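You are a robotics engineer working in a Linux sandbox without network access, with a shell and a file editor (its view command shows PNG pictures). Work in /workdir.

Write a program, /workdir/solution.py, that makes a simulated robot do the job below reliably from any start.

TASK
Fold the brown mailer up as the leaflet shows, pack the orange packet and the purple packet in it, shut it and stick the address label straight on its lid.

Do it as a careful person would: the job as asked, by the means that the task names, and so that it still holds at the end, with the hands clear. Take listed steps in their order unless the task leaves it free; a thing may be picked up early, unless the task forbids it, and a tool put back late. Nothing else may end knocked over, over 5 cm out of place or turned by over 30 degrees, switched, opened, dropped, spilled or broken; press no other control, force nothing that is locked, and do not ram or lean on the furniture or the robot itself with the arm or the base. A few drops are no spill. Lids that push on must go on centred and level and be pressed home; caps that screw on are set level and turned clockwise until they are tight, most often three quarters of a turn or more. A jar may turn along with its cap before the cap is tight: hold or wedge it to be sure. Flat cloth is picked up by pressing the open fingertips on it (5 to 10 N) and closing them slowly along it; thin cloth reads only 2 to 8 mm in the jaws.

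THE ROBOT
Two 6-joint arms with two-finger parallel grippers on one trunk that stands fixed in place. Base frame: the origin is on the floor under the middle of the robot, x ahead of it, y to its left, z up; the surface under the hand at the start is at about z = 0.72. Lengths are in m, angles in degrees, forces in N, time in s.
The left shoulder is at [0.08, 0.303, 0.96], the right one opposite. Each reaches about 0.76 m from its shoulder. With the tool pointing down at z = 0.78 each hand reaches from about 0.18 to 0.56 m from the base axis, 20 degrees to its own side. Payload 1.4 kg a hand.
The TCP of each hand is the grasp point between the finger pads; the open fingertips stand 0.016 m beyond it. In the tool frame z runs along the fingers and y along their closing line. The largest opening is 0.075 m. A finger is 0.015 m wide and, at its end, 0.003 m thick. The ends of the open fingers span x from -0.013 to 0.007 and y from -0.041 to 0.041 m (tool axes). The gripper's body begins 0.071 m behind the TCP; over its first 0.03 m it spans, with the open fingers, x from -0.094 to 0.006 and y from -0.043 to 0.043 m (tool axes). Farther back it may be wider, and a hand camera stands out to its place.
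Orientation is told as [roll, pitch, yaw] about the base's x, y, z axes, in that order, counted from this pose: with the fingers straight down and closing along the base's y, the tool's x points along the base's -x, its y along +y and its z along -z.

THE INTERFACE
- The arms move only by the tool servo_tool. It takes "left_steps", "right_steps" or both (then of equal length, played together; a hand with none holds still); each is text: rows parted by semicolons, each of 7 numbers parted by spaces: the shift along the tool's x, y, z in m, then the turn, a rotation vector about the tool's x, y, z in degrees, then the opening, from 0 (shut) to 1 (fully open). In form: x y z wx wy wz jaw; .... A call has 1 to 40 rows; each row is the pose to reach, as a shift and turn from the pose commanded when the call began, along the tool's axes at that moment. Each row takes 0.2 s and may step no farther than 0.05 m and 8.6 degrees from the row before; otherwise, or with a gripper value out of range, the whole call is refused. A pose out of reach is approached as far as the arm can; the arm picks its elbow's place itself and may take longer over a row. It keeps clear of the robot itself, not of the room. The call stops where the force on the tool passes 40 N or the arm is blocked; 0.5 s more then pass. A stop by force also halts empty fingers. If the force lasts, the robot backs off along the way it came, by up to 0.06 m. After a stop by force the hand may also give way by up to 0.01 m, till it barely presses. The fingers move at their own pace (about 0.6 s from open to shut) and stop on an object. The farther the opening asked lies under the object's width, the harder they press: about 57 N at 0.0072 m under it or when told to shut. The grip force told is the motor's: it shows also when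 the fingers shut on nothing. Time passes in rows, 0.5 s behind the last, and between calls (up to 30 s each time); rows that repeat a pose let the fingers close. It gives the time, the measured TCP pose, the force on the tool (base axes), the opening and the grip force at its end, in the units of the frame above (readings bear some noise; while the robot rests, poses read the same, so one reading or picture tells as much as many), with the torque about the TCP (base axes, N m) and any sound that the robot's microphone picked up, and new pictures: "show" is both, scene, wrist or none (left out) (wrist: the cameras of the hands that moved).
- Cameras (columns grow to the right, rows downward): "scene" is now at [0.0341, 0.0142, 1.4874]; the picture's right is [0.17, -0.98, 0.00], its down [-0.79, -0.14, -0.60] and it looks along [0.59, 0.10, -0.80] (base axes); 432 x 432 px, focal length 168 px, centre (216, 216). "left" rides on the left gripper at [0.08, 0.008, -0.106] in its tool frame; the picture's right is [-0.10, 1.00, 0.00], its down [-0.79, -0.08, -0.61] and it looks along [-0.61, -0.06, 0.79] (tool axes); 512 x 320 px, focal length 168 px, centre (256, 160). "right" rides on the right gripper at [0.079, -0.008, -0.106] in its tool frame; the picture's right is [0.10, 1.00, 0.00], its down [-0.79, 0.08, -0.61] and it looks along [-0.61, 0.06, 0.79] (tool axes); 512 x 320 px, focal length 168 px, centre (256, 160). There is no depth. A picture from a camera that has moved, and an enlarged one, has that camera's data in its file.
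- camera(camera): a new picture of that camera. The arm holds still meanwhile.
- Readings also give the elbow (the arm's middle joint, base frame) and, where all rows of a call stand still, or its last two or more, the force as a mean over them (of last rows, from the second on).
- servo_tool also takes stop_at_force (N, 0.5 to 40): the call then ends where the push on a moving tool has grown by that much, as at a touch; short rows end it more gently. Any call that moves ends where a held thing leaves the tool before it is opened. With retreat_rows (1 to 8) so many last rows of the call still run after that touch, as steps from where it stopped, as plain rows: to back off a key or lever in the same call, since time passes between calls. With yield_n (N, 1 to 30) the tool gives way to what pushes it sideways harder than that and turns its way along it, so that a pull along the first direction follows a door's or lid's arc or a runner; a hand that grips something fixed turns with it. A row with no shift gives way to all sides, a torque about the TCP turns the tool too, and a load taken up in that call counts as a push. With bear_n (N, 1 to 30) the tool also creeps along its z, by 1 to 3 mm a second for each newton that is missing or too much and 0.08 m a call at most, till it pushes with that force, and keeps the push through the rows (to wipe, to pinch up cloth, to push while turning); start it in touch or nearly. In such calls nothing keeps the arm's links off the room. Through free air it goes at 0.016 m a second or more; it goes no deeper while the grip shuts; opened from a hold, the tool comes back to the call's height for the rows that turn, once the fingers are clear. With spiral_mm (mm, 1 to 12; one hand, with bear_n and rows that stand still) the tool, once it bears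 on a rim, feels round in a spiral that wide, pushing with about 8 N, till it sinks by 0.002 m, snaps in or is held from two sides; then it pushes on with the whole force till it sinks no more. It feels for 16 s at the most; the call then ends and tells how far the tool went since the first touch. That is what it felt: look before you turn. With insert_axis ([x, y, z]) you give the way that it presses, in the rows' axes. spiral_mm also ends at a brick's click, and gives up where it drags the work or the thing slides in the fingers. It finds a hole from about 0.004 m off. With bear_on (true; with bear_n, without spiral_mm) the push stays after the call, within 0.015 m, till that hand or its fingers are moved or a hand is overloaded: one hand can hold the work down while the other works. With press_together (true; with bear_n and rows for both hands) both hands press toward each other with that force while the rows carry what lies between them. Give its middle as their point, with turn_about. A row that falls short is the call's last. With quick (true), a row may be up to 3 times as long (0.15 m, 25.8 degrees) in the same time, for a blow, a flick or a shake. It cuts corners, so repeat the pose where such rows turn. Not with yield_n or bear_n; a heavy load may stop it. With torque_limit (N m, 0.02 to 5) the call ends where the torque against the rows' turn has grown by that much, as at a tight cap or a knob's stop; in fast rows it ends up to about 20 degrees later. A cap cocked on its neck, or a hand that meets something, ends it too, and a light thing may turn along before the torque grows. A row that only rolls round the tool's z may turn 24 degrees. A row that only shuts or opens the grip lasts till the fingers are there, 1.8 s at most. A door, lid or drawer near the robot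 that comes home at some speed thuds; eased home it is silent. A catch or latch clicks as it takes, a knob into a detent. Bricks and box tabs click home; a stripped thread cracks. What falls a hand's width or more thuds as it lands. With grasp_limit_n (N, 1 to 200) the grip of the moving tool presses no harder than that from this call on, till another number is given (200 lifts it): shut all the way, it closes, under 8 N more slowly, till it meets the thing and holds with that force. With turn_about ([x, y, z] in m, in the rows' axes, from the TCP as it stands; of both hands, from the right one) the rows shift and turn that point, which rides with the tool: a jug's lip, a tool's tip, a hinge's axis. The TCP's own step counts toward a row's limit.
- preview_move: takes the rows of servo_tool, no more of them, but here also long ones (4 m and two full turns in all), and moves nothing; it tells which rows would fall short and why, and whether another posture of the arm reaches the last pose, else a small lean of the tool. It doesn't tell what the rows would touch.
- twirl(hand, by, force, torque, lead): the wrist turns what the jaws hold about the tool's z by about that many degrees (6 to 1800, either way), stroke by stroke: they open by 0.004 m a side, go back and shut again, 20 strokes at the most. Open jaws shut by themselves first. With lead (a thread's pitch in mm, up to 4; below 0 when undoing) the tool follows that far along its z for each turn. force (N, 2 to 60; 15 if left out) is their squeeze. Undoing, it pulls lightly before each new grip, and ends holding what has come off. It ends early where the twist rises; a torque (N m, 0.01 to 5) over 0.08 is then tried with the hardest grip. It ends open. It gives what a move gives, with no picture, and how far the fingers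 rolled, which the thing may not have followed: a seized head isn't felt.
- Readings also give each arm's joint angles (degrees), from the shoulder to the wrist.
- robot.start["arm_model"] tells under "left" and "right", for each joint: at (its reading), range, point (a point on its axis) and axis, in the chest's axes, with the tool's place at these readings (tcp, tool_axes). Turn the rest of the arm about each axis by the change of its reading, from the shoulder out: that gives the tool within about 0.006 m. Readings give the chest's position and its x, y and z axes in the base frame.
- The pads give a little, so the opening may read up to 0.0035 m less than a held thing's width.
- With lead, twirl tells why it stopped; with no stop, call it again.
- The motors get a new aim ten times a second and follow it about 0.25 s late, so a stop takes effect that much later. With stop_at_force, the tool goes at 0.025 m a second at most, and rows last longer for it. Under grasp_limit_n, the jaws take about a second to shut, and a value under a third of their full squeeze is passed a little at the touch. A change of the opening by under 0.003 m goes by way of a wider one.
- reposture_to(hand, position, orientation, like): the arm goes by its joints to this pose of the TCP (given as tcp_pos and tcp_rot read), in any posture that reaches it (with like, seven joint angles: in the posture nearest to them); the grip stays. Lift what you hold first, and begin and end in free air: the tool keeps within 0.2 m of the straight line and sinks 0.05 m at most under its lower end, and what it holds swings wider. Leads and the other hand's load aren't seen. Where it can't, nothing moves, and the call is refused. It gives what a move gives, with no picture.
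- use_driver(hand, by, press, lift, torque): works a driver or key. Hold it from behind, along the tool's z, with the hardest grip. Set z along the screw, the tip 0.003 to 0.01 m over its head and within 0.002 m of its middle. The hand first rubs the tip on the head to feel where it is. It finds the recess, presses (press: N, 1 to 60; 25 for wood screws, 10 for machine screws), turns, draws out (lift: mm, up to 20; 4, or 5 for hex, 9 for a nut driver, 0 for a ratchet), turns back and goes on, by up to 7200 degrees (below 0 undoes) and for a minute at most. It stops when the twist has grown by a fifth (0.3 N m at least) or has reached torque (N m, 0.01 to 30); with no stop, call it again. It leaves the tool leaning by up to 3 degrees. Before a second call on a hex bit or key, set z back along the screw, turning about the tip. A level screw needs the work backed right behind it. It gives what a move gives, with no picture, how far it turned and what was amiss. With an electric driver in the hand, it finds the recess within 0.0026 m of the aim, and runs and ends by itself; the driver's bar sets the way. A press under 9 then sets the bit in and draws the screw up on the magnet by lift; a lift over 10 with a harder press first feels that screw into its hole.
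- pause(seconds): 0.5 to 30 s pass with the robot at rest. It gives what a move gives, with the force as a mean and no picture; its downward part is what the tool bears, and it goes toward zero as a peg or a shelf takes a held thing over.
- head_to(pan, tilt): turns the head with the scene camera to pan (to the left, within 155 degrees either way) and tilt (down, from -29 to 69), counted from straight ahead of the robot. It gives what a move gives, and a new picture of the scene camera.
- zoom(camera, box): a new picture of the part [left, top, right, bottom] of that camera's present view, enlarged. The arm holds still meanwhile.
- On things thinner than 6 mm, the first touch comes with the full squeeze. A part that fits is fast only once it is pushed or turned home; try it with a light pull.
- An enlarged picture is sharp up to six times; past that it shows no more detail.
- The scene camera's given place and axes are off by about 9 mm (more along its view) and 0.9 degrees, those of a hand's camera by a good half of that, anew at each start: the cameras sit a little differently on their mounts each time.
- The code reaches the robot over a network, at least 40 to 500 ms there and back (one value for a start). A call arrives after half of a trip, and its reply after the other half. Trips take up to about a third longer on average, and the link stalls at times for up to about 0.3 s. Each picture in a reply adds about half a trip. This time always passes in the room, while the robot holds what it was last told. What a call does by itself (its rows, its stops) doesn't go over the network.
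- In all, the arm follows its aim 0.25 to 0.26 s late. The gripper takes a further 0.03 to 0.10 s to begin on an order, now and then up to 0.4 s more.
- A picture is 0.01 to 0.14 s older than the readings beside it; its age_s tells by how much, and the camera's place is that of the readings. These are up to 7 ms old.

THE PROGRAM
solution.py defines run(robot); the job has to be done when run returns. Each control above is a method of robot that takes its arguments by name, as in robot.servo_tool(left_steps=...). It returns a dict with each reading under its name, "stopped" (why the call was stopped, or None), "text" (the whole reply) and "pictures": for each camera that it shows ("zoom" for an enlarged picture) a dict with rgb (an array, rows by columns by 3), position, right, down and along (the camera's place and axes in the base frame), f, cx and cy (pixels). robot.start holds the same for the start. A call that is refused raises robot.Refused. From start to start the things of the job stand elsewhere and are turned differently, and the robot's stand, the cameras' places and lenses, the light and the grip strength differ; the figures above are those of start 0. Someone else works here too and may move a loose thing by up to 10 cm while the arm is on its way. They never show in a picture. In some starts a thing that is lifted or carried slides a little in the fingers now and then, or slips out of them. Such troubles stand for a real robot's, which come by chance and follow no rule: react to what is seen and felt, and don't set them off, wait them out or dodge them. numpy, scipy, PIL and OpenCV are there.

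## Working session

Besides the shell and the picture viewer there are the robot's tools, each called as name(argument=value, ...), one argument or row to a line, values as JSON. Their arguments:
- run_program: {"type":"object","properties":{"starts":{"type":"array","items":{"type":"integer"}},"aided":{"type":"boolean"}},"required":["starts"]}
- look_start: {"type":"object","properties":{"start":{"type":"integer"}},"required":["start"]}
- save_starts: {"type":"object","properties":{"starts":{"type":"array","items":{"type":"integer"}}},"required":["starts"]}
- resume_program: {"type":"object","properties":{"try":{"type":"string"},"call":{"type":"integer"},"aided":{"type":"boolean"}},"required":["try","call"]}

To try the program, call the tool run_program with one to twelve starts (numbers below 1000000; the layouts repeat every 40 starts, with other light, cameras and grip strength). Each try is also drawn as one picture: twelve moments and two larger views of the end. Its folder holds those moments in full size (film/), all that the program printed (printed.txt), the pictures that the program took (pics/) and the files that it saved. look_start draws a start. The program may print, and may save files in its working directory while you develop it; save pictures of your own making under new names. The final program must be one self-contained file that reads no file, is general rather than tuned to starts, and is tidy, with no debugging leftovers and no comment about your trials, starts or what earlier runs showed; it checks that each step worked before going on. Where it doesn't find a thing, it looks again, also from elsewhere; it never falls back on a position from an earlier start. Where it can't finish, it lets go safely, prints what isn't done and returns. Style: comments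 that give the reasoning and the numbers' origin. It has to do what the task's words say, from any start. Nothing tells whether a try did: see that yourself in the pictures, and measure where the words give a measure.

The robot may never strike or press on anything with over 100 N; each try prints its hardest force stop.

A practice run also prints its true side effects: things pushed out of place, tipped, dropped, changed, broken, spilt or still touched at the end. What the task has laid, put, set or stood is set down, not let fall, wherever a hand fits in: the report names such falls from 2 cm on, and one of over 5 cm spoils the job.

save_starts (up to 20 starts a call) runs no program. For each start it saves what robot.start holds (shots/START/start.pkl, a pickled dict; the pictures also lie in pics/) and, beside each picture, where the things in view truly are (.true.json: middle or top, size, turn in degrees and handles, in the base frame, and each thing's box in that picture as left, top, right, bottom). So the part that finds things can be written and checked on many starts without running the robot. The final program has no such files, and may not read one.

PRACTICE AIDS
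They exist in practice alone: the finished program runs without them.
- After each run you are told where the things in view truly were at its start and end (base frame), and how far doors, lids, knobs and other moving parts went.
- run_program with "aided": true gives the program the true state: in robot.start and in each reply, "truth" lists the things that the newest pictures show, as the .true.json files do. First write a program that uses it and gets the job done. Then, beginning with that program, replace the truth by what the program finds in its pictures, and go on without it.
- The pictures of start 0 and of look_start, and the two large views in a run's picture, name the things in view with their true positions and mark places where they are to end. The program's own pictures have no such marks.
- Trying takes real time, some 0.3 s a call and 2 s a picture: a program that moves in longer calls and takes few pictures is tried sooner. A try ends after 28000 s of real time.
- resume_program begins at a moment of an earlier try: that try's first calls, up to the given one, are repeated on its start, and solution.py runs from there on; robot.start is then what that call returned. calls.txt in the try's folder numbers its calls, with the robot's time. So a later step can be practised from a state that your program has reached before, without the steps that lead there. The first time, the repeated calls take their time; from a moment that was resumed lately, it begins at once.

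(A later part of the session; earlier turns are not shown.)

View /tmp/m.png

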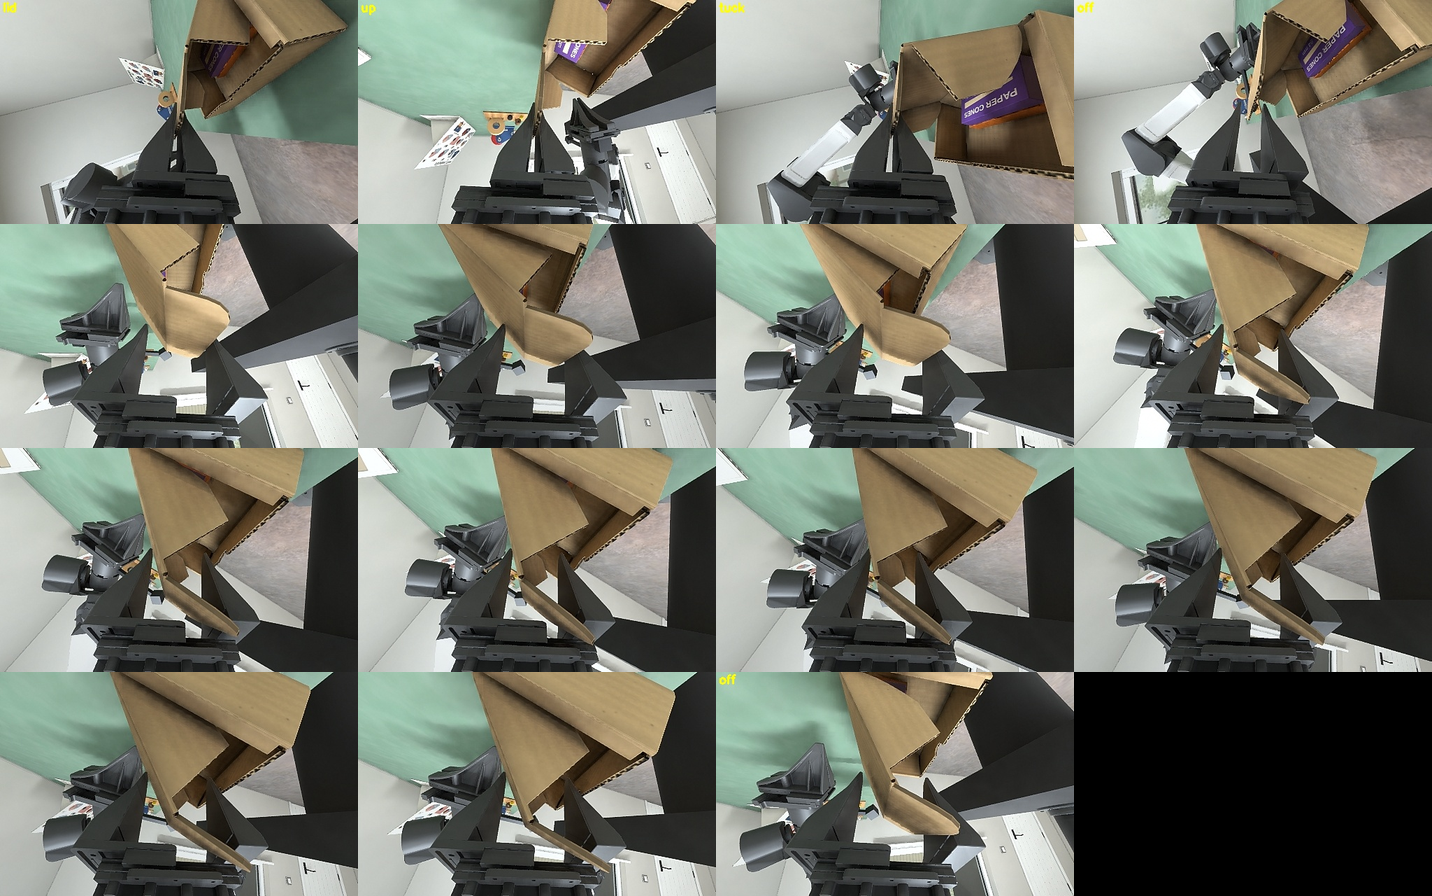

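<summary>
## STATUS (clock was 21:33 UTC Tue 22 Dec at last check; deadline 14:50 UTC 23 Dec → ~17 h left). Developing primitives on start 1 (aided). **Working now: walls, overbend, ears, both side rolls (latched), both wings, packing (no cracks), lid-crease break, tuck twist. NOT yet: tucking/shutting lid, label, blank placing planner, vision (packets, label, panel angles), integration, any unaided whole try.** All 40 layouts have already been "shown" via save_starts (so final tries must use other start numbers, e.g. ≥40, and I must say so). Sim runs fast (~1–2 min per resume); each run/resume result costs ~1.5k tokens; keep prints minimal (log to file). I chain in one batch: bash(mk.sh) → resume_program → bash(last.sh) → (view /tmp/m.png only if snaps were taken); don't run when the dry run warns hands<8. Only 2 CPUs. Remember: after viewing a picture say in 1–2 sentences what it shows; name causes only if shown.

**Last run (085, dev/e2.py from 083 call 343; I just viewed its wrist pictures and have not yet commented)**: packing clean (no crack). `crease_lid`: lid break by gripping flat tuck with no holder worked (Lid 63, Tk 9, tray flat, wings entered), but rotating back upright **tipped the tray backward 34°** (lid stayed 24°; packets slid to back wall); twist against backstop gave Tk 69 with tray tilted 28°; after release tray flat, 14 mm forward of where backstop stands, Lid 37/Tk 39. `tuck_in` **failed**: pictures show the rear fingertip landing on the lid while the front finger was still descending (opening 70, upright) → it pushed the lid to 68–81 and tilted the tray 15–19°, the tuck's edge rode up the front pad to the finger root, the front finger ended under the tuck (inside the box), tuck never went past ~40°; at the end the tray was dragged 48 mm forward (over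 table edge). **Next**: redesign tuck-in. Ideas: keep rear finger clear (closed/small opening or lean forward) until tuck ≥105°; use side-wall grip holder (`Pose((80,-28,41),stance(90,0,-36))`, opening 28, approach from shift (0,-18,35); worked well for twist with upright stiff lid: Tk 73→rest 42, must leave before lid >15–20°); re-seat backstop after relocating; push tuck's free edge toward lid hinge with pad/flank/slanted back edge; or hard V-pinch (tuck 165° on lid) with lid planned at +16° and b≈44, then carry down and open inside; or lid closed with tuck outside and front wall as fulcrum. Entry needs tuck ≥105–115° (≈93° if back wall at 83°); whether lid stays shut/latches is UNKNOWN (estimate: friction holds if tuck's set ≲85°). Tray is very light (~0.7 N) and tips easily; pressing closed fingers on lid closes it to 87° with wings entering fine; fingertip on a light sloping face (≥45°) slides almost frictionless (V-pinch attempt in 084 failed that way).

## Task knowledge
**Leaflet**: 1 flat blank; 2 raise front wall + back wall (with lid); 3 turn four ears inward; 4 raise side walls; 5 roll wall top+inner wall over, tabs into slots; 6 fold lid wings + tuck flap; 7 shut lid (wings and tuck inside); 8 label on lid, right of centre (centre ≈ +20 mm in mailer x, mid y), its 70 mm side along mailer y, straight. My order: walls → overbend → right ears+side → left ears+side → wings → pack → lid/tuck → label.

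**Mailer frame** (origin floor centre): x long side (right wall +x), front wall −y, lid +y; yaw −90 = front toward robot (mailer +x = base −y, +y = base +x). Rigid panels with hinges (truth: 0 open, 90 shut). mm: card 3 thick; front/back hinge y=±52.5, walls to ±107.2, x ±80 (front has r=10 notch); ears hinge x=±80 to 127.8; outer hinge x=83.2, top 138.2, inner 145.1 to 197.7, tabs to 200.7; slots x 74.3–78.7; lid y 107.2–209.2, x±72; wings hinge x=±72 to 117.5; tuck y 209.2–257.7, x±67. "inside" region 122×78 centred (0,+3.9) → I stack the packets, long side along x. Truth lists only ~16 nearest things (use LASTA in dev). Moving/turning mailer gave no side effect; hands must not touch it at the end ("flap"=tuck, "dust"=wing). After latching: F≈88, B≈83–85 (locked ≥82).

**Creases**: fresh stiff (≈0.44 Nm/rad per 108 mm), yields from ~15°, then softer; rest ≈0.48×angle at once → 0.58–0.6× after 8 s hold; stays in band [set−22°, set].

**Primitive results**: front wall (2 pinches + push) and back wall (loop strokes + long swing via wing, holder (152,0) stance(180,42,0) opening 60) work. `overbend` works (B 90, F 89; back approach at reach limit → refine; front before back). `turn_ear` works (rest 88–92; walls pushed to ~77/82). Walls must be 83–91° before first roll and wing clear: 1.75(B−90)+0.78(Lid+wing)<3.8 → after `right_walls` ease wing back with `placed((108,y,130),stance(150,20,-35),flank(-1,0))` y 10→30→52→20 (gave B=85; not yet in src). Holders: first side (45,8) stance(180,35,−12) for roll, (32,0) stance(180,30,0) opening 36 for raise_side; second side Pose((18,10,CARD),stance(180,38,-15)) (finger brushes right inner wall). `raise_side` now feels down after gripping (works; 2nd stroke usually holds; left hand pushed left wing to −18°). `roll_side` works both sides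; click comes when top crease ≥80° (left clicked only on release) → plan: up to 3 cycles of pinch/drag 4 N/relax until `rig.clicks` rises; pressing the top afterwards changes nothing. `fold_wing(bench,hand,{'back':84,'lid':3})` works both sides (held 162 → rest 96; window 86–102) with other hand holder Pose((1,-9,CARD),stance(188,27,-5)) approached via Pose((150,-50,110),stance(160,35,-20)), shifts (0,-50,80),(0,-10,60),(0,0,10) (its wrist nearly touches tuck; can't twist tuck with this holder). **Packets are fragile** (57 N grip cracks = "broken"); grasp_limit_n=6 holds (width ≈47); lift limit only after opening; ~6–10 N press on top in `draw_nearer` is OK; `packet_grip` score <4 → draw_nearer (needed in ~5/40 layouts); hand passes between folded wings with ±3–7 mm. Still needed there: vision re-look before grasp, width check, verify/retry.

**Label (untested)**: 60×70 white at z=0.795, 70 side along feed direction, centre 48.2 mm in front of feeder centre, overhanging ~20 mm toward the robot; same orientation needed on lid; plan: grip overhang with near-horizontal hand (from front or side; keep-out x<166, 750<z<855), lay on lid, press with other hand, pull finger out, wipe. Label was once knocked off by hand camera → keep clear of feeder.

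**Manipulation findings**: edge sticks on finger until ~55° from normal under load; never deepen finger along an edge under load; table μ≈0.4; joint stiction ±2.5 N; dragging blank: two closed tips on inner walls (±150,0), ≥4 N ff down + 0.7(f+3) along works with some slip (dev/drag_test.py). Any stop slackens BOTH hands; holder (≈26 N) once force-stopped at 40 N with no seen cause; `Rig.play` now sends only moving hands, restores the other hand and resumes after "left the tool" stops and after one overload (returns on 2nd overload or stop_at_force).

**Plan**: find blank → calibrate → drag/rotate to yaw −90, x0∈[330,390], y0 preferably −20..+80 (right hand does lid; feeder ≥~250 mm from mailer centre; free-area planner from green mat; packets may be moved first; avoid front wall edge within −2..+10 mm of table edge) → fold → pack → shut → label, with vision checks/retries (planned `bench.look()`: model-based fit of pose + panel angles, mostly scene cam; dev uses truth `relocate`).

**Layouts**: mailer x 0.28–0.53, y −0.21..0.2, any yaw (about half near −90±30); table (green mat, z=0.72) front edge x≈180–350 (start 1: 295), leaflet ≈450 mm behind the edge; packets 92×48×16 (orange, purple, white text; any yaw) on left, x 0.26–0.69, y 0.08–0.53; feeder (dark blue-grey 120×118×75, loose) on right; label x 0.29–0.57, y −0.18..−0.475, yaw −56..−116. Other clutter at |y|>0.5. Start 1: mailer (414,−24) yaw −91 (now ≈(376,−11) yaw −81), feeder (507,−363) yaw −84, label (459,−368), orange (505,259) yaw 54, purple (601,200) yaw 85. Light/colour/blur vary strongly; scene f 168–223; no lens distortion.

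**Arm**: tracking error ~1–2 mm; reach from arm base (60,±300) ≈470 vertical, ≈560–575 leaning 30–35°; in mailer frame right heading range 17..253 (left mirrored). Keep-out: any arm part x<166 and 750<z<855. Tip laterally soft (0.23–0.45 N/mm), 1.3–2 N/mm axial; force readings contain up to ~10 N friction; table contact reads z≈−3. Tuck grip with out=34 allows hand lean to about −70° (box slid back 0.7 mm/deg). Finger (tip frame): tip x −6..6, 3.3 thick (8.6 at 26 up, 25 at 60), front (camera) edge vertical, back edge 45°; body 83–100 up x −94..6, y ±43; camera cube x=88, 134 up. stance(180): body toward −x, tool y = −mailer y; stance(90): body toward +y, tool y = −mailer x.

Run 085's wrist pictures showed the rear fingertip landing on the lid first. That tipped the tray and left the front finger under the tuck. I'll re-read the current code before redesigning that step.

```bash
cd /workdir && wc -l src/* && cat src/10_geometry.py src/50_rig.py src/70_bench.py
```

```text
   96 src/10_geometry.py
   70 src/20_kinematics.py
   89 src/30_vision.py
   80 src/40_blank.py
   18 src/45_panels.py
  153 src/50_rig.py
   53 src/60_calibrate.py
   74 src/70_bench.py
  138 src/72_walls.py
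   29 src/74_ears.py
   77 src/76_sides.py
   20 src/78_flaps.py
   58 src/80_packets.py
   49 src/85_lid.py
 1004 total
import re

import cv2
import numpy as np
from scipy.ndimage import gaussian_filter, map_coordinates
from scipy.optimize import least_squares
from scipy.spatial.transform import Rotation

MM = 0.001
TABLE_Z = 720.0                     # from the task's text
HANDS = ("left", "right")
X, Y, Z = np.eye(3)


class Failed(Exception):
    """A step could not be done, even after looking and trying again."""


# ---------------------------------------------------------------- geometry

def sin(degrees):
    return np.sin(np.radians(degrees))


def cos(degrees):
    return np.cos(np.radians(degrees))


def atan2(y, x):
    return np.degrees(np.arctan2(y, x))


def wrap(degrees, period=360):
    return (degrees + period / 2) % period - period / 2


def unit(v):
    v = np.asarray(v, float)
    return v / np.linalg.norm(v, axis=-1, keepdims=True)


def blend(at, table):
    """Linear interpolation between the rows of a table {where: row}."""
    return np.array([np.interp(at, list(table), column) for column in zip(*table.values())])


def rx(a):
    c, s = cos(a), sin(a)
    return np.array([[1, 0, 0], [0, c, -s], [0, s, c]])


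def ry(a):
    c, s = cos(a), sin(a)
    return np.array([[c, 0, s], [0, 1, 0], [-s, 0, c]])


def rz(a):
    c, s = cos(a), sin(a)
    return np.array([[c, -s, 0], [s, c, 0], [0, 0, 1]])


def turn(vector):
    """Rotation matrix of a rotation vector in degrees."""
    return cv2.Rodrigues(np.radians(np.asarray(vector, float)))[0]


def turn_vector(matrix):
    return Rotation.from_matrix(matrix).as_rotvec(degrees=True)


class Pose:
    """A frame: its origin p, in mm like all lengths here, and its axes as the columns of R."""

    def __init__(self, p=(0, 0, 0), R=np.eye(3)):
        self.p, self.R = np.array(p, float), np.array(R, float)

    def __matmul__(self, other):
        if isinstance(other, Pose):
            return Pose(self.p + self.R @ other.p, self.R @ other.R)
        return np.asarray(other, float) @ self.R.T + self.p

    def inverse(self):
        return Pose(-self.R.T @ self.p, self.R.T)

    def shifted(self, by):
        return Pose(self.p + by, self.R)

    def toward(self, other, share):
        return Pose(self.p + share * (other.p - self.p),
                    self.R @ turn(share * turn_vector(self.R.T @ other.R)))

    @property
    def yaw(self):
        return atan2(self.R[1, 0], self.R[0, 0])


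# ----------------------------------------------------------------- the rig

FULL_OPENING = 75.0


def hand_at(p, heading, lean=0.0, toward=0.0):
    """Fingertips at p, pointing down, with the gripper's body on the `heading` side of them and
    its camera opposite; then the whole hand leant by `lean` to the side `toward`."""
    return Pose(p, turn(lean * np.array([-sin(toward), cos(toward), 0])) @ rz(heading) @ FINGERS_DOWN)


def steps_between(starts, goals, shift, angle):
    """Even steps from one (pose, opening) of each hand to the next, none over `shift` and `angle`."""
    count = 1
    for hand, (start, was) in starts.items():
        goal, opening = goals[hand]
        # The fingers need three rows for their whole way.
        count = max(count, np.linalg.norm(goal.p - start.p) / shift, abs(opening - was) / 25.01,
                    np.linalg.norm(turn_vector(start.R.T @ goal.R)) / angle)
    return [{hand: (start.toward(goals[hand][0], share), was + share * (goals[hand][1] - was))
             for hand, (start, was) in starts.items()} for share in np.linspace(0, 1, int(np.ceil(count)) + 1)[1:]]


class Arm:
    """One arm's commanded pose, and what tells its true pose from the one that it reads."""

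    def __init__(self, hand):
        self.hand = hand
        self.offsets = np.zeros(6)      # true joint angles less those read
        self.mount = None               # the camera's true pose in the tips' frame
        self.command = None
        self.opening = FULL_OPENING

    def true(self, read):
        return forward(self.hand, inverse(self.hand, read) + self.offsets)

    def as_read(self, true):
        """The pose to ask for. Where a joint would pass its limit, the hand leans to keep the tips in place."""
        def miss(joints):
            pose = forward(self.hand, joints + self.offsets)
            return np.r_[pose.p - true.p, 0.2 * turn_vector(true.R.T @ pose.R)]

        q, limits = inverse(self.hand, true) - self.offsets, (JOINT_LOW + 1, JOINT_HIGH - 1)
        if (q != np.clip(q, *limits)).any():
            q = least_squares(miss, np.clip(q, *limits), bounds=limits, method="dogbox", max_nfev=15).x
        return forward(self.hand, q)


class Rig:
    """Both arms and the cameras, addressed in true poses of the base frame."""

    def __init__(self, robot):
        self.robot = robot
        self.reply = robot.start
        self.clicks = 0                 # how many the microphone has picked up
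        self.head = None                # the scene camera's calibrated pose
        self.arms = {hand: Arm(hand) for hand in HANDS}
        for hand, arm in self.arms.items():
            arm.command = self.read(hand)
            arm.mount = arm.command.inverse() @ Picture(robot.start["pictures"][hand]).pose

    def read(self, hand):
        roll, pitch, yaw = self.reply[hand + "_tcp_rot"]
        R = rz(yaw) @ ry(pitch) @ rx(roll) @ FINGERS_DOWN
        return Pose(np.array(self.reply[hand + "_tcp_pos"]) / MM, R) @ TCP_TO_TIP

    def tip(self, hand):
        return self.arms[hand].true(self.read(hand))

    def aim(self, hand):
        return self.arms[hand].true(self.arms[hand].command)

    def width(self, hand):
        return self.reply[hand + "_grip_width"] / MM

    def move(self, step=25.0, rest=0, left=None, right=None, **options):
        """Go through each hand's waypoints, the n-th of both together, at most `step` mm a row.

        A waypoint is a pose or (pose, opening). Returns why the robot stopped short, or None.
        """
        paths = {hand: path if isinstance(path, list) else [path]
                 for hand, path in zip(HANDS, (left, right)) if path is not None}
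        here, rows = {hand: (self.aim(hand), self.arms[hand].opening) for hand in paths}, []
        for index in range(max(map(len, paths.values()))):
            there = {hand: path[min(index, len(path) - 1)] for hand, path in paths.items()}
            there = {hand: goal if isinstance(goal, tuple) else (goal, here[hand][1]) for hand, goal in there.items()}
            rows += [{hand: (self.arms[hand].as_read(pose), opening) for hand, (pose, opening) in row.items()}
                     for row in steps_between(here, there, step, min(7.5, step))]
            here = there
        return self.play(rows + rows[-1:] * rest, options)

    def play(self, rows, options):
        overloads = 0
        still = {hand: (arm.command, arm.opening) for hand, arm in self.arms.items()}
        while rows:
            # The robot refuses rows of over 50 mm or 8.6 degrees, and calls of over 40 rows.
            before = [{hand: (self.arms[hand].command, self.arms[hand].opening) for hand in rows[0]}] + rows
            rows = [part for start, goal in zip(before, rows) for part in steps_between(start, goal, 46, 8.4)]
            stopped = self.send({hand: [row[hand] for row in rows[:40]] for hand in rows[0]}, options)
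            if not stopped:
                rows = rows[40:]
                continue
            # Card that gives way between the fingers looks to the robot like a lost load, and
            # card that snaps makes the force peak for a moment. Neither is a reason to give up.
            overloads += "left the tool" not in stopped
            if "stop_at_force" in options or overloads > 1:
                return stopped
            # A stop slackens the other hand too, which may have been holding the mailer down.
            done = int(re.search(r"stopped in row (\d+)", self.reply["text"])[1]) - 1
            rows = [still | row for row in rows[done:]]
        return None

    def send(self, rows, options):
        steps = {}
        for hand, path in rows.items():
            arm = self.arms[hand]
            back, lines = arm.command.inverse(), []
            for arm.command, arm.opening in path:
                shift = back @ arm.command @ TCP_TO_TIP.inverse()
                row = [*(shift.p + TCP_TO_TIP.p) * MM, *turn_vector(shift.R), arm.opening / FULL_OPENING]
                lines.append(" ".join(f"{value:.5f}" for value in row))
            steps[hand + "_steps"] = "; ".join(lines)
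        self.reply = self.robot.servo_tool(**steps, **options)
        self.clicks += self.reply["text"].count("click")
        for hand in HANDS:
            # Rows count from the robot's own command, which stays where a cut-short move ended.
            if self.reply["stopped"] or f"{hand} hand out of reach" in self.reply["text"]:
                self.arms[hand].command = self.read(hand)
        return self.reply["stopped"]

    def hand_picture(self, hand):
        picture = Picture(self.robot.camera(camera=hand)["pictures"][hand])
        picture.pose = self.tip(hand) @ self.arms[hand].mount
        return picture

    def aim_head(self):
        self.overview = Picture(self.robot.head_to(pan=0, tilt=60)["pictures"]["scene"])
        self.head = self.overview.pose

    def head_picture(self, middle, radius):
        """An enlarged scene picture of everything within `radius` of the point `middle`."""
        column, row = self.overview.project(np.array(middle, float), self.head)
        half = self.overview.f * radius / np.linalg.norm(middle - self.head.p)
        box = np.clip([column - half, row - half, column + half, row + half], 0, 431)
        picture = Picture(self.robot.zoom(camera="scene", box=[int(v) for v in box])["pictures"]["zoom"])
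        picture.pose = self.head
        return picture

    def park(self, *hands):
        """Out of the scene camera's view of the work, high over everything on the table."""
        self.move(40, **{hand: hand_at((300, 370 * SIDE[hand], 930), 0) for hand in hands})


# --------------------------------------------------------------- the bench

def stance(heading, out=0.0, back=0.0):
    """A hand's axes over the mailer: see hand_at; it leans `out` toward +x and `back` toward +y."""
    return hand_at((0, 0, 0), heading, np.hypot(out, back), atan2(back, out)).R


def placed(point, axes, spot=(0, 0, 0)):
    """The hand pose with these axes that brings `spot`, in the tips' frame, to `point`."""
    return Pose(point - axes @ spot, axes)


def flank(side, depth):
    """A spot on the outer face of a shut finger, which is 3.3 mm thick and tapers by 1 in 5."""
    return np.array([0, side * (3.3 + 0.2 * depth), -depth])


def front_edge(depth):
    return np.array([6.0, 0, -depth])


class Bench:
    """Moves in the mailer's frame. They are written for the right hand and mirrored for the left."""

    def __init__(self, rig, box):
        self.rig, self.box = rig, box

    @staticmethod
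    def mirrored(hand, pose):
        flip = -SIDE[hand]
        return Pose(pose.p * (flip, 1, 1), np.diag([flip, 1, 1]) @ pose.R @ np.diag([1, flip, 1]))

    def tip(self, hand):
        return self.mirrored(hand, self.box.inverse() @ self.rig.tip(hand))

    def waypoint(self, hand, pose, opening=0.0, force=(0, 0, 0)):
        force = self.box.R @ (np.array(force) * (-SIDE[hand], 1, 1))
        return pushing(hand, self.box @ self.mirrored(hand, pose), force), opening

    def go(self, paths, step=25.0, **options):
        """`paths` gives each hand's waypoints: a pose (fingers shut), or (pose, opening[, force])."""
        return self.rig.move(step, **options, **{
            hand: [self.waypoint(hand, *(point if isinstance(point, tuple) else (point,))) for point in path]
            for hand, path in paths.items()})

    def hold_down(self, hand, pose, opening=0.0):
        """Pin the mailer to the table. The tips bear first, so that leaning on does not drag it."""
        self.go({hand: [(pose.shifted(-2 * Z), opening, (0, 0, -f)) for f in (0, 17)]}, 5)

    def feel_edge(self, hand, pose, force, opening=0.0):
        """Feel for the table, then along it for the edge expected at `pose`; returns how far off they are."""
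        way = unit(force)
        self.go({hand: [(pose.shifted(z * Z - 7 * way), opening) for z in (6, -8)]}, 5)
        level = (self.tip(hand).p - pose.p) * Z
        self.go({hand: [(pose.shifted(level - 7 * way), opening), (pose.shifted(level + 3 * way), opening, force),
                        (pose.shifted(level + 3 * way), opening, force - 7 * Z)]}, 6)
        return level + way * ((self.tip(hand).p - pose.p) @ way)

    def follow(self, hand, path, most=5.0):
        """Go through (pose, opening, force) waypoints one by one. Where the tips lag, because the
        card resists more than `force`, lean on harder, by up to `most` N."""
        axes, extra = self.box.R * (-SIDE[hand], 1, 1), np.zeros(3)
        for pose, opening, force in path:
            for _ in range(3):
                self.go({hand: [(pose, opening, force + extra)]}, 10)
                lag = pose.p - self.tip(hand).p
                # The added 1 mm per N keeps the stiff direction, along the hand, from taking all the force.
                extra += np.linalg.solve(axes.T @ give(hand, self.rig.tip(hand)) @ axes + np.eye(3), lag)
                extra *= min(1, most / (np.linalg.norm(extra) + 1e-9))
                if VERB: log("    lag", lag.round(), "F", (force + extra).round(1))
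                if np.linalg.norm(lag) < 4:
                    break
```

```bash
cd /workdir && cat src/85_lid.py src/80_packets.py src/78_flaps.py dev/e2.py dev/harness.py mk.sh last.sh
```

```text
# ----------------------------------------------------------------- the lid

def crease_lid(bench, hand, lid):
    """Break the lid's crease and the tuck flap's, in one grip on the flap."""
    def gripping(angle, tuck=0.0, depth=30):
        flap = folded("tuck", lid | {"lid": angle, "tuck": tuck})
        return Pose(flap @ (0, 257.7 - depth, CARD / 2), flap.R @ rx(-90) @ stance(180, 34, 0))

    up = lid["lid"]
    bench.go({hand: [(gripping(up, 0, -15).shifted((80, -70, 0)), 40), (gripping(up, 0, -15).shifted(30 * X), 40), (gripping(up), 40)]})
    bench.go({hand: [gripping(up)]}, rest=3)
    bench.go({hand: [gripping(a).shifted(0.7 * a * Y) for a in range(10, 71, 10)]}, 10, rest=35)
    dbg(bench, "lid", hand, cam=hand)
    bench.go({hand: [gripping(a).shifted(0.7 * a * Y) for a in range(60, -1, -10)]}, 12)
    dbg(bench, "up", hand, cam=hand)
    bench.go({OTHER[hand]: backstop()})
    bench.go({hand: [gripping(0, a) for a in range(16, 77, 15)]}, 8, rest=35)
    dbg(bench, "tuck", hand, OTHER[hand], cam=hand)
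    bench.go({hand: [gripping(20, 58), gripping(36, 40), (gripping(36, 40), 25), (gripping(36, 40, -12), 25)]}, 12)
    dbg(bench, "off", hand, cam=hand)


def backstop():
    """The way to where the fingers stand against the back wall."""
    stop = Pose((25, 64, 38), stance(90, 52, 8))
    return [Pose((190, 0, 110), stance(110, 45, -10)), stop.shifted((115, 12, 25)), stop.shifted(10 * Y), stop]


def tuck_in(bench, hand, lid):
    """The front finger folds the flap by its edge and guides it past the front wall, while the
    rear finger presses the lid down."""
    def fingers(front, opening, lean):
        return placed((-5, *front), rx(-lean) @ stance(180, 30, 0), (0, opening / 2, 0)), opening

    def spanning(front, slope):
        span = (folded("lid", {"back": lid["back"], "lid": 180 - lid["back"] - slope}) @ (0, 156, 0))[1:] - front
        return fingers(front, np.linalg.norm(span), -atan2(span[1], span[0]))

    edge = (folded("tuck", lid) @ (0, 257.7, 0))[1:]
    bench.go({hand: [fingers(edge + (-25, 45), 70, -30), fingers(edge + (-15, 30), 70, 0), fingers(edge + (-12, -15), 70, 5)]})
    for w in (fingers(edge + (2, -15), 70, 5), fingers((-60, 100), 70, 0), fingers((-52, 76), 70, -14), fingers((-36, 64), 66, -27),
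              spanning((-36, 63), 36), spanning((-38, 62), 26), spanning((-42, 62), 16), spanning((-60, 62), 8), spanning((-64, 63), 0), spanning((-64, 60), -6)):
        bench.go({hand: [w]}, 7)
        dbg(bench, "", hand, cam=hand)
    bench.go({hand: [w]}, rest=35)
    bench.go({hand: [(w[0].shifted(60 * Z), w[1])]})
    dbg(bench, "off", hand, cam=hand)


# ----------------------------------------------------------------- packets

PACKET = np.array([92.0, 48, 16])


def reach_room(hand, tip):
    """Like joint_room, but an elbow that is nearly straight has only millimetres left."""
    return min(joint_room(hand, tip), inverse(hand, tip)[2] - JOINT_LOW[2] - 22)


def packet_grip(bench, packet):
    """The hand, and its pose in the packet's frame, that suit both the pick and the mailer best."""
    options = []
    for hand in HANDS:
        for frame in (packet, packet @ Pose(R=rz(180))):
            for lean in range(15, 31, 5):
                grip = hand_at((-8, 0, 5), 0, lean, 180)
                laid = bench.box @ Pose(R=rz(90 - 90 * SIDE[hand]))
                room = min(reach_room(hand, pose @ grip) for pose in (frame, frame.shifted(60 * Z), laid))
                options.append((min(room, 25) - abs(lean - 22) / 10, hand, frame, grip))
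    return max(options, key=lambda option: option[0])


def draw_nearer(rig, packet):
    """Slide a packet that is out of the jaws' reach toward the shoulder, under the fingertips."""
    hand = min(HANDS, key=lambda hand: np.linalg.norm(packet.p - arm_base(hand)))
    way = unit((arm_base(hand) - packet.p) * (1, 1, 0))
    toward = atan2(way[1], way[0])
    spot = max((packet @ (x, 0, PACKET[2]) for x in (-20, 20)), key=lambda spot: spot @ way)
    start = hand_at(spot, toward + 180, 42, toward)
    end = start.shifted(90 * way)
    rig.move(30, **{hand: [(start.shifted(z * Z - z * way / 2), 0) for z in (90, 12)]})
    rig.move(8, **{hand: [start, pushing(hand, start, -6 * Z), pushing(hand, end, 3 * way - 6 * Z), end, end.shifted(90 * Z)]})
    return hand


def pack(bench, packet, layer):
    rig = bench.rig
    room, hand, frame, grip = packet_grip(bench, packet)
    pick = frame @ grip
    rig.move(35, **{hand: (pick.shifted(70 * Z), FULL_OPENING)})
    rig.move(15, **{hand: pick})
    rig.move(rest=5, grasp_limit_n=6, **{hand: (pick, 0)})
    dbg(bench, "gripped", hand)

    def holding(x, y, z):
        return bench.box @ Pose((-x * SIDE[hand], y, z), rx(9) @ rz(90 - 90 * SIDE[hand])) @ grip

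    level = CARD + layer * PACKET[2] + 3
    ahead, high, low = holding(-4, -60, 75), holding(-4, -14, 70), holding(-4, 0, level)
    rig.move(25, **{hand: [pick.shifted(75 * Z), holding(220, -60, 75), ahead, high]})
    rig.move(10, rest=2, **{hand: [holding(-4, -4, level + 12), low]})
    dbg(bench, "laid", hand)
    rig.move(12, **{hand: [(low, 56), (low, 56), (low, 56), holding(-4, -3, level + 20), (high, 10), ahead]})
    rig.move(grasp_limit_n=200, **{hand: holding(150, -60, 75)})
    dbg(bench, "off", hand)


# ------------------------------------------------------- ------------- wings

def fold_wing(bench, hand, lid):
    """`lid` holds the angles of the back wall and the lid."""
    def on_wing(angle, force=0.0):
        wing = folded("wing", lid | {"wing": angle})
        axes = stance(*blend(angle, {-40: (150, 55, 5), 0: (150, 55, 0), 60: (150, 58, -20), 160: (150, 61, -34)}))
        return Pose(wing @ (104, 143, -4), axes), 0, force * wing.R[:, 2]

    start = on_wing(-45)[0]
    bench.go({hand: [start.shifted((70, -60, 10)), start.shifted(45 * X), start]})
    bench.go({hand: [on_wing(a, 4 if a < 60 else 3) for a in range(-20, 151, 24)]}, 8)
    bench.follow(hand, [on_wing(165, 3)])
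    bench.rig.reply = bench.rig.robot.pause(seconds=SETTING_S)
    dbg(bench, "most", hand, cam=hand)
    end = on_wing(60)[0]
    bench.go({hand: [on_wing(a) for a in (140, 115, 90)] + [end, end.shifted((50, -20, 10))]}, 15)
    dbg(bench, "off", hand, cam="scene")




def main(robot):
    global VERB;VERB=False
    rig,e=load(robot,'083_start1','wings');bench=Bench(rig,e['B'])
    A={'front':90,'back':86,'lid':3,'front ear':90,'back ear':90,'outer':90,'top':90,'inner':90,'wing':96};lid={'back':85.5,'lid':2}
    held=Pose((1,-9,CARD),stance(188,27,-5));out=Pose((150,-50,110),stance(160,35,-20))
    bench.go({'right':[held,held.shifted((0,-10,60)),held.shifted((0,-50,80)),out]});relocate(bench)
    avoid(bench,A,'front')
    for i,n in enumerate(('orange packet','purple packet')):
        P=truth_pose(rig,n)
        if packet_grip(bench,P)[0]<4: rig.park(draw_nearer(rig,P));P=truth_pose(rig,n)
        pack(bench,P,i);relocate(bench)
    save(rig,'packed',B=bench.box)
    avoid(bench,A,'tuck','lid','wing');lid={'back':85,'lid':2}
    crease_lid(bench,'right',lid)
    save(rig,'tuck',B=bench.box);relocate(bench)
    tuck_in(bench,'right',{'back':LASTA.get('B',85),'lid':LASTA.get('Lid',40),'tuck':LASTA.get('Tk',42)})
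# development only: logging, state saving and restoring
import pickle,time,os,traceback
np.set_printoptions(precision=1,suppress=True,linewidth=200)
def log(*a):
    with open('log.txt','a') as f: print(*[round(float(x),2) if isinstance(x,(float,np.floating)) else x for x in a],file=f)
SHORT={'front wall':'F','back wall':'B','lid':'Lid','tuck flap':'Tk'}
for _s in('left','right'):
    for _n,_k in(('front ear','fe'),('back ear','be'),('outer wall','o'),('wall top','t'),('inner wall','i'),('lid wing','w')): SHORT[_s+' '+_n]=_s[0].upper()+_k
class Spy:
    def __init__(s,robot,n=0): s.r=robot;s.start=robot.start;s.Refused=robot.Refused;s.n=n;s.T={};s.eat(robot.start)
    def eat(s,r):
        s.now={t['name']:t for t in r.get('truth') or []};s.T.update(s.now)
    def __getattr__(s,k):
        def f(**kw):
            r=getattr(s.r,k)(**kw);s.n+=1;s.eat(r)
            if k=='servo_tool':
                for l in r['text'].split('\n'):
                    if not l.startswith(('left_','right_','time_s','chest','head pan')) and 'joints allow' not in l and 'stops so far' not in l: log('   !',s.n,l.replace(', approached as far as the arm can','')[:200]);s.bad=s.__dict__.get('bad',0)+('out of reach' in l)+1*('passed its limit' in l);assert s.bad<3
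            return r
        return f
def truth_box(rig):
    m=rig.robot.T['brown mailer'];return on_table(m['centre'][0]*1000,m['centre'][1]*1000,m['yaw'])
def angles(rig): return {SHORT[n[13:]]:t['now'] for n,t in rig.robot.now.items() if n[13:] in SHORT}
def say(rig,tag,box=None,*hands):
    m=rig.robot.T.get('brown mailer');s=f"#{rig.robot.n} t{rig.reply['time_s']:.0f} {tag}"
    if m: s+=f" M{[round(v*1000) for v in m['centre']]} y{m['yaw']:.0f} t{m['tilt']} "+' '.join(f'{k}={v:.0f}' for k,v in sorted(angles(rig).items()) if abs(v)>.5)
    for h in hands:
        B=(box or Pose()).inverse();s+=f" |{h[0]} {B@rig.tip(h).p} e{B.R@(rig.tip(h).p-rig.aim(h).p)} F{(B.R@rig.reply[h+'_wrist_force']).round().astype(int)} w{rig.width(h):.1f}"
    log(s)
NS=[0]
def keep(p,tag):
    NS[0]+=1;im=np.ascontiguousarray((p.rgb if hasattr(p,'rgb') else p)[...,::-1].astype('u1'));cv2.putText(im,tag,(4,16),0,.55,(0,255,255),2);cv2.imwrite(f's{NS[0]:02d}.jpg',im)
def snap(rig,tag,box,cam='scene',r=170):
    p=rig.head_picture(box@(0,20,30),r) if cam=='scene' else rig.hand_picture(cam);keep(p,tag)
    pickle.dump((tag,cam,p.rgb.astype('u1'),p.pose.p,p.pose.R,p.f,p.centre,rig.robot.now,box.p,box.R),open(f's{NS[0]:02d}.pkl','wb'));return p
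def _enc(o):
    if isinstance(o,(Pose,Arm,Picture)): return ('@',type(o).__name__,{k:_enc(v) for k,v in o.__dict__.items() if k not in('rgb','smooth','redness')})
    if isinstance(o,dict): return {k:_enc(v) for k,v in o.items()}
    return o
def _dec(o):
    if isinstance(o,tuple) and len(o)==3 and isinstance(o[0],str) and o[0]=='@':
        x=object.__new__(globals()[o[1]]);x.__dict__=_dec(o[2]);return x
    if isinstance(o,dict): return {k:_dec(v) for k,v in o.items()}
    return o
def save(rig,name,**extra):
    pickle.dump((rig.robot.n,_enc({k:v for k,v in rig.__dict__.items() if k not in('robot',)}),_enc(extra)),open(f'state_{name}.pkl','wb'));log('SAVED',name,'call',rig.robot.n)
def load(robot,run,name):
    n,d,e=pickle.load(open(f'/workdir/runs/{run}/state_{name}.pkl','rb'));rig=object.__new__(Rig);rig.__dict__=_dec(d);rig.robot=Spy(robot,n);rig.clicks=0
    return rig,_dec(e)
_send=Rig.send
def _send2(s,rows,o):
    for h,p in rows.items():
        r=[joint_room(h,x[0]) for x in p]
        if min(r)<1.01: log('   ! limit',h,sum(x<1.01 for x in r),'of',len(r))
    return _send(s,rows,o)
Rig.send=_send2
def run(robot):
    try: main(robot)
    except Exception as e: log('EXC',repr(e),[(f.name,f.line[:60]) for f in traceback.extract_tb(e.__traceback__)[1:5]])
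def dbg(bench,tag,*hands,cam=None,r=190):
    rig=bench.rig
    if cam:
        for c in cam.split(): rig.hand_picture(hands[0]) if c=='truth' and not DRY else snap(rig,tag,bench.box,c,r)
    s=f"#{rig.robot.n} t{rig.reply['time_s']:.0f} {tag}";m=rig.robot.now.get('brown mailer')
    if m:
        d=bench.box.inverse()@truth_box(rig);d=rig.__dict__.setdefault('d0',d).inverse()@d;s+=f" d[{d.p[0]:.0f} {d.p[1]:.0f} {d.yaw:.0f}]"+(f" tilt{m['tilt']}" if m['tilt'] else '')
    A=angles(rig);s+=' '+' '.join(f'{k}={v:.0f}' for k,v in sorted(A.items()) if abs(v-LASTA.get(k,0))>1);LASTA.update({k:v for k,v in A.items() if abs(v-LASTA.get(k,0))>1})
    I=lambda v:str(np.rint(v).astype(int))
    for h in hands:
        f=np.array((-SIDE[h],1,1));R=bench.box.R.T
        s+=f" |{h[0]} {bench.tip(h).p} e{I(f*(R@(rig.tip(h).p-rig.aim(h).p)))} F{I(f*(R@rig.reply[h+'_wrist_force']))}"+(f" w{rig.width(h):.1f}" if rig.width(h)>.5 else '')
    log(s)
LASTA={}
DRY=False
def relocate(bench):
    rig=bench.rig;rig.head_picture(bench.box.p,200);bench.box=truth_box(rig)@rig.d0.inverse()
VERB=True
def closeup(bench,cam,point,r,tag=''):
    rig=bench.rig
    if DRY: return
    P=rig.tip(cam)@rig.arms[cam].mount;q=P.inverse()@(bench.box@point);f=rig.__dict__.setdefault('ff',{}).get(cam) or rig.ff.setdefault(cam,rig.hand_picture(cam).f)
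    c=q[:2]/q[2]*f+(256,160);h=f*r/q[2]*np.array((1.6,1))
    p=Picture(rig.robot.zoom(camera=cam,box=[int(v) for v in np.r_[np.maximum(c-h,0),np.minimum(c+h,(511,319))]])['pictures']['zoom']);p.pose=P;keep(p,tag);return p
AVOID={}
def avoid(bench,A,*skip): AVOID.update(bench=bench,A=A,skip=skip+('floor',))
def truth_pose(rig,name):
    if DRY: return {'orange packet':on_table(505,259,54),'purple packet':on_table(520,215,60),'address label':on_table(459,-368,-84)}[name]
    t=rig.robot.T.get(name)
    for c in ([np.array(t['centre'])*1000] if t else [])+[np.array((500,250,720)),np.array((450,-350,760))]:
        rig.head_picture(c,160)
        if name in rig.robot.now: break
    t=rig.robot.now[name];return on_table(t['centre'][0]*1000,t['centre'][1]*1000,t['yaw'])
#!/bin/bash
# dev build: src + harness + experiment
cd /workdir; cat src/*.py dev/harness.py "$@" > solution.py; python3 -c "exec(open('solution.py').read())"
python3 dev/dry.py
#!/bin/bash
# show the newest try's log and build /tmp/m.png from its snaps
cd /workdir; D=$(ls -d runs/*/ | tail -1); echo $D; date +%T; sed 's/  */ /g; s/\[ /[/g' $D/log.txt; python3 -c "from PIL import Image;Image.new('RGB',(8,8)).save('/tmp/m.png')"; ls $D/s*.jpg >/dev/null 2>&1 && python3 tools/mont.py /tmp/m.png ${1:-4} ${2:-0.8} $D/s*.jpg
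```

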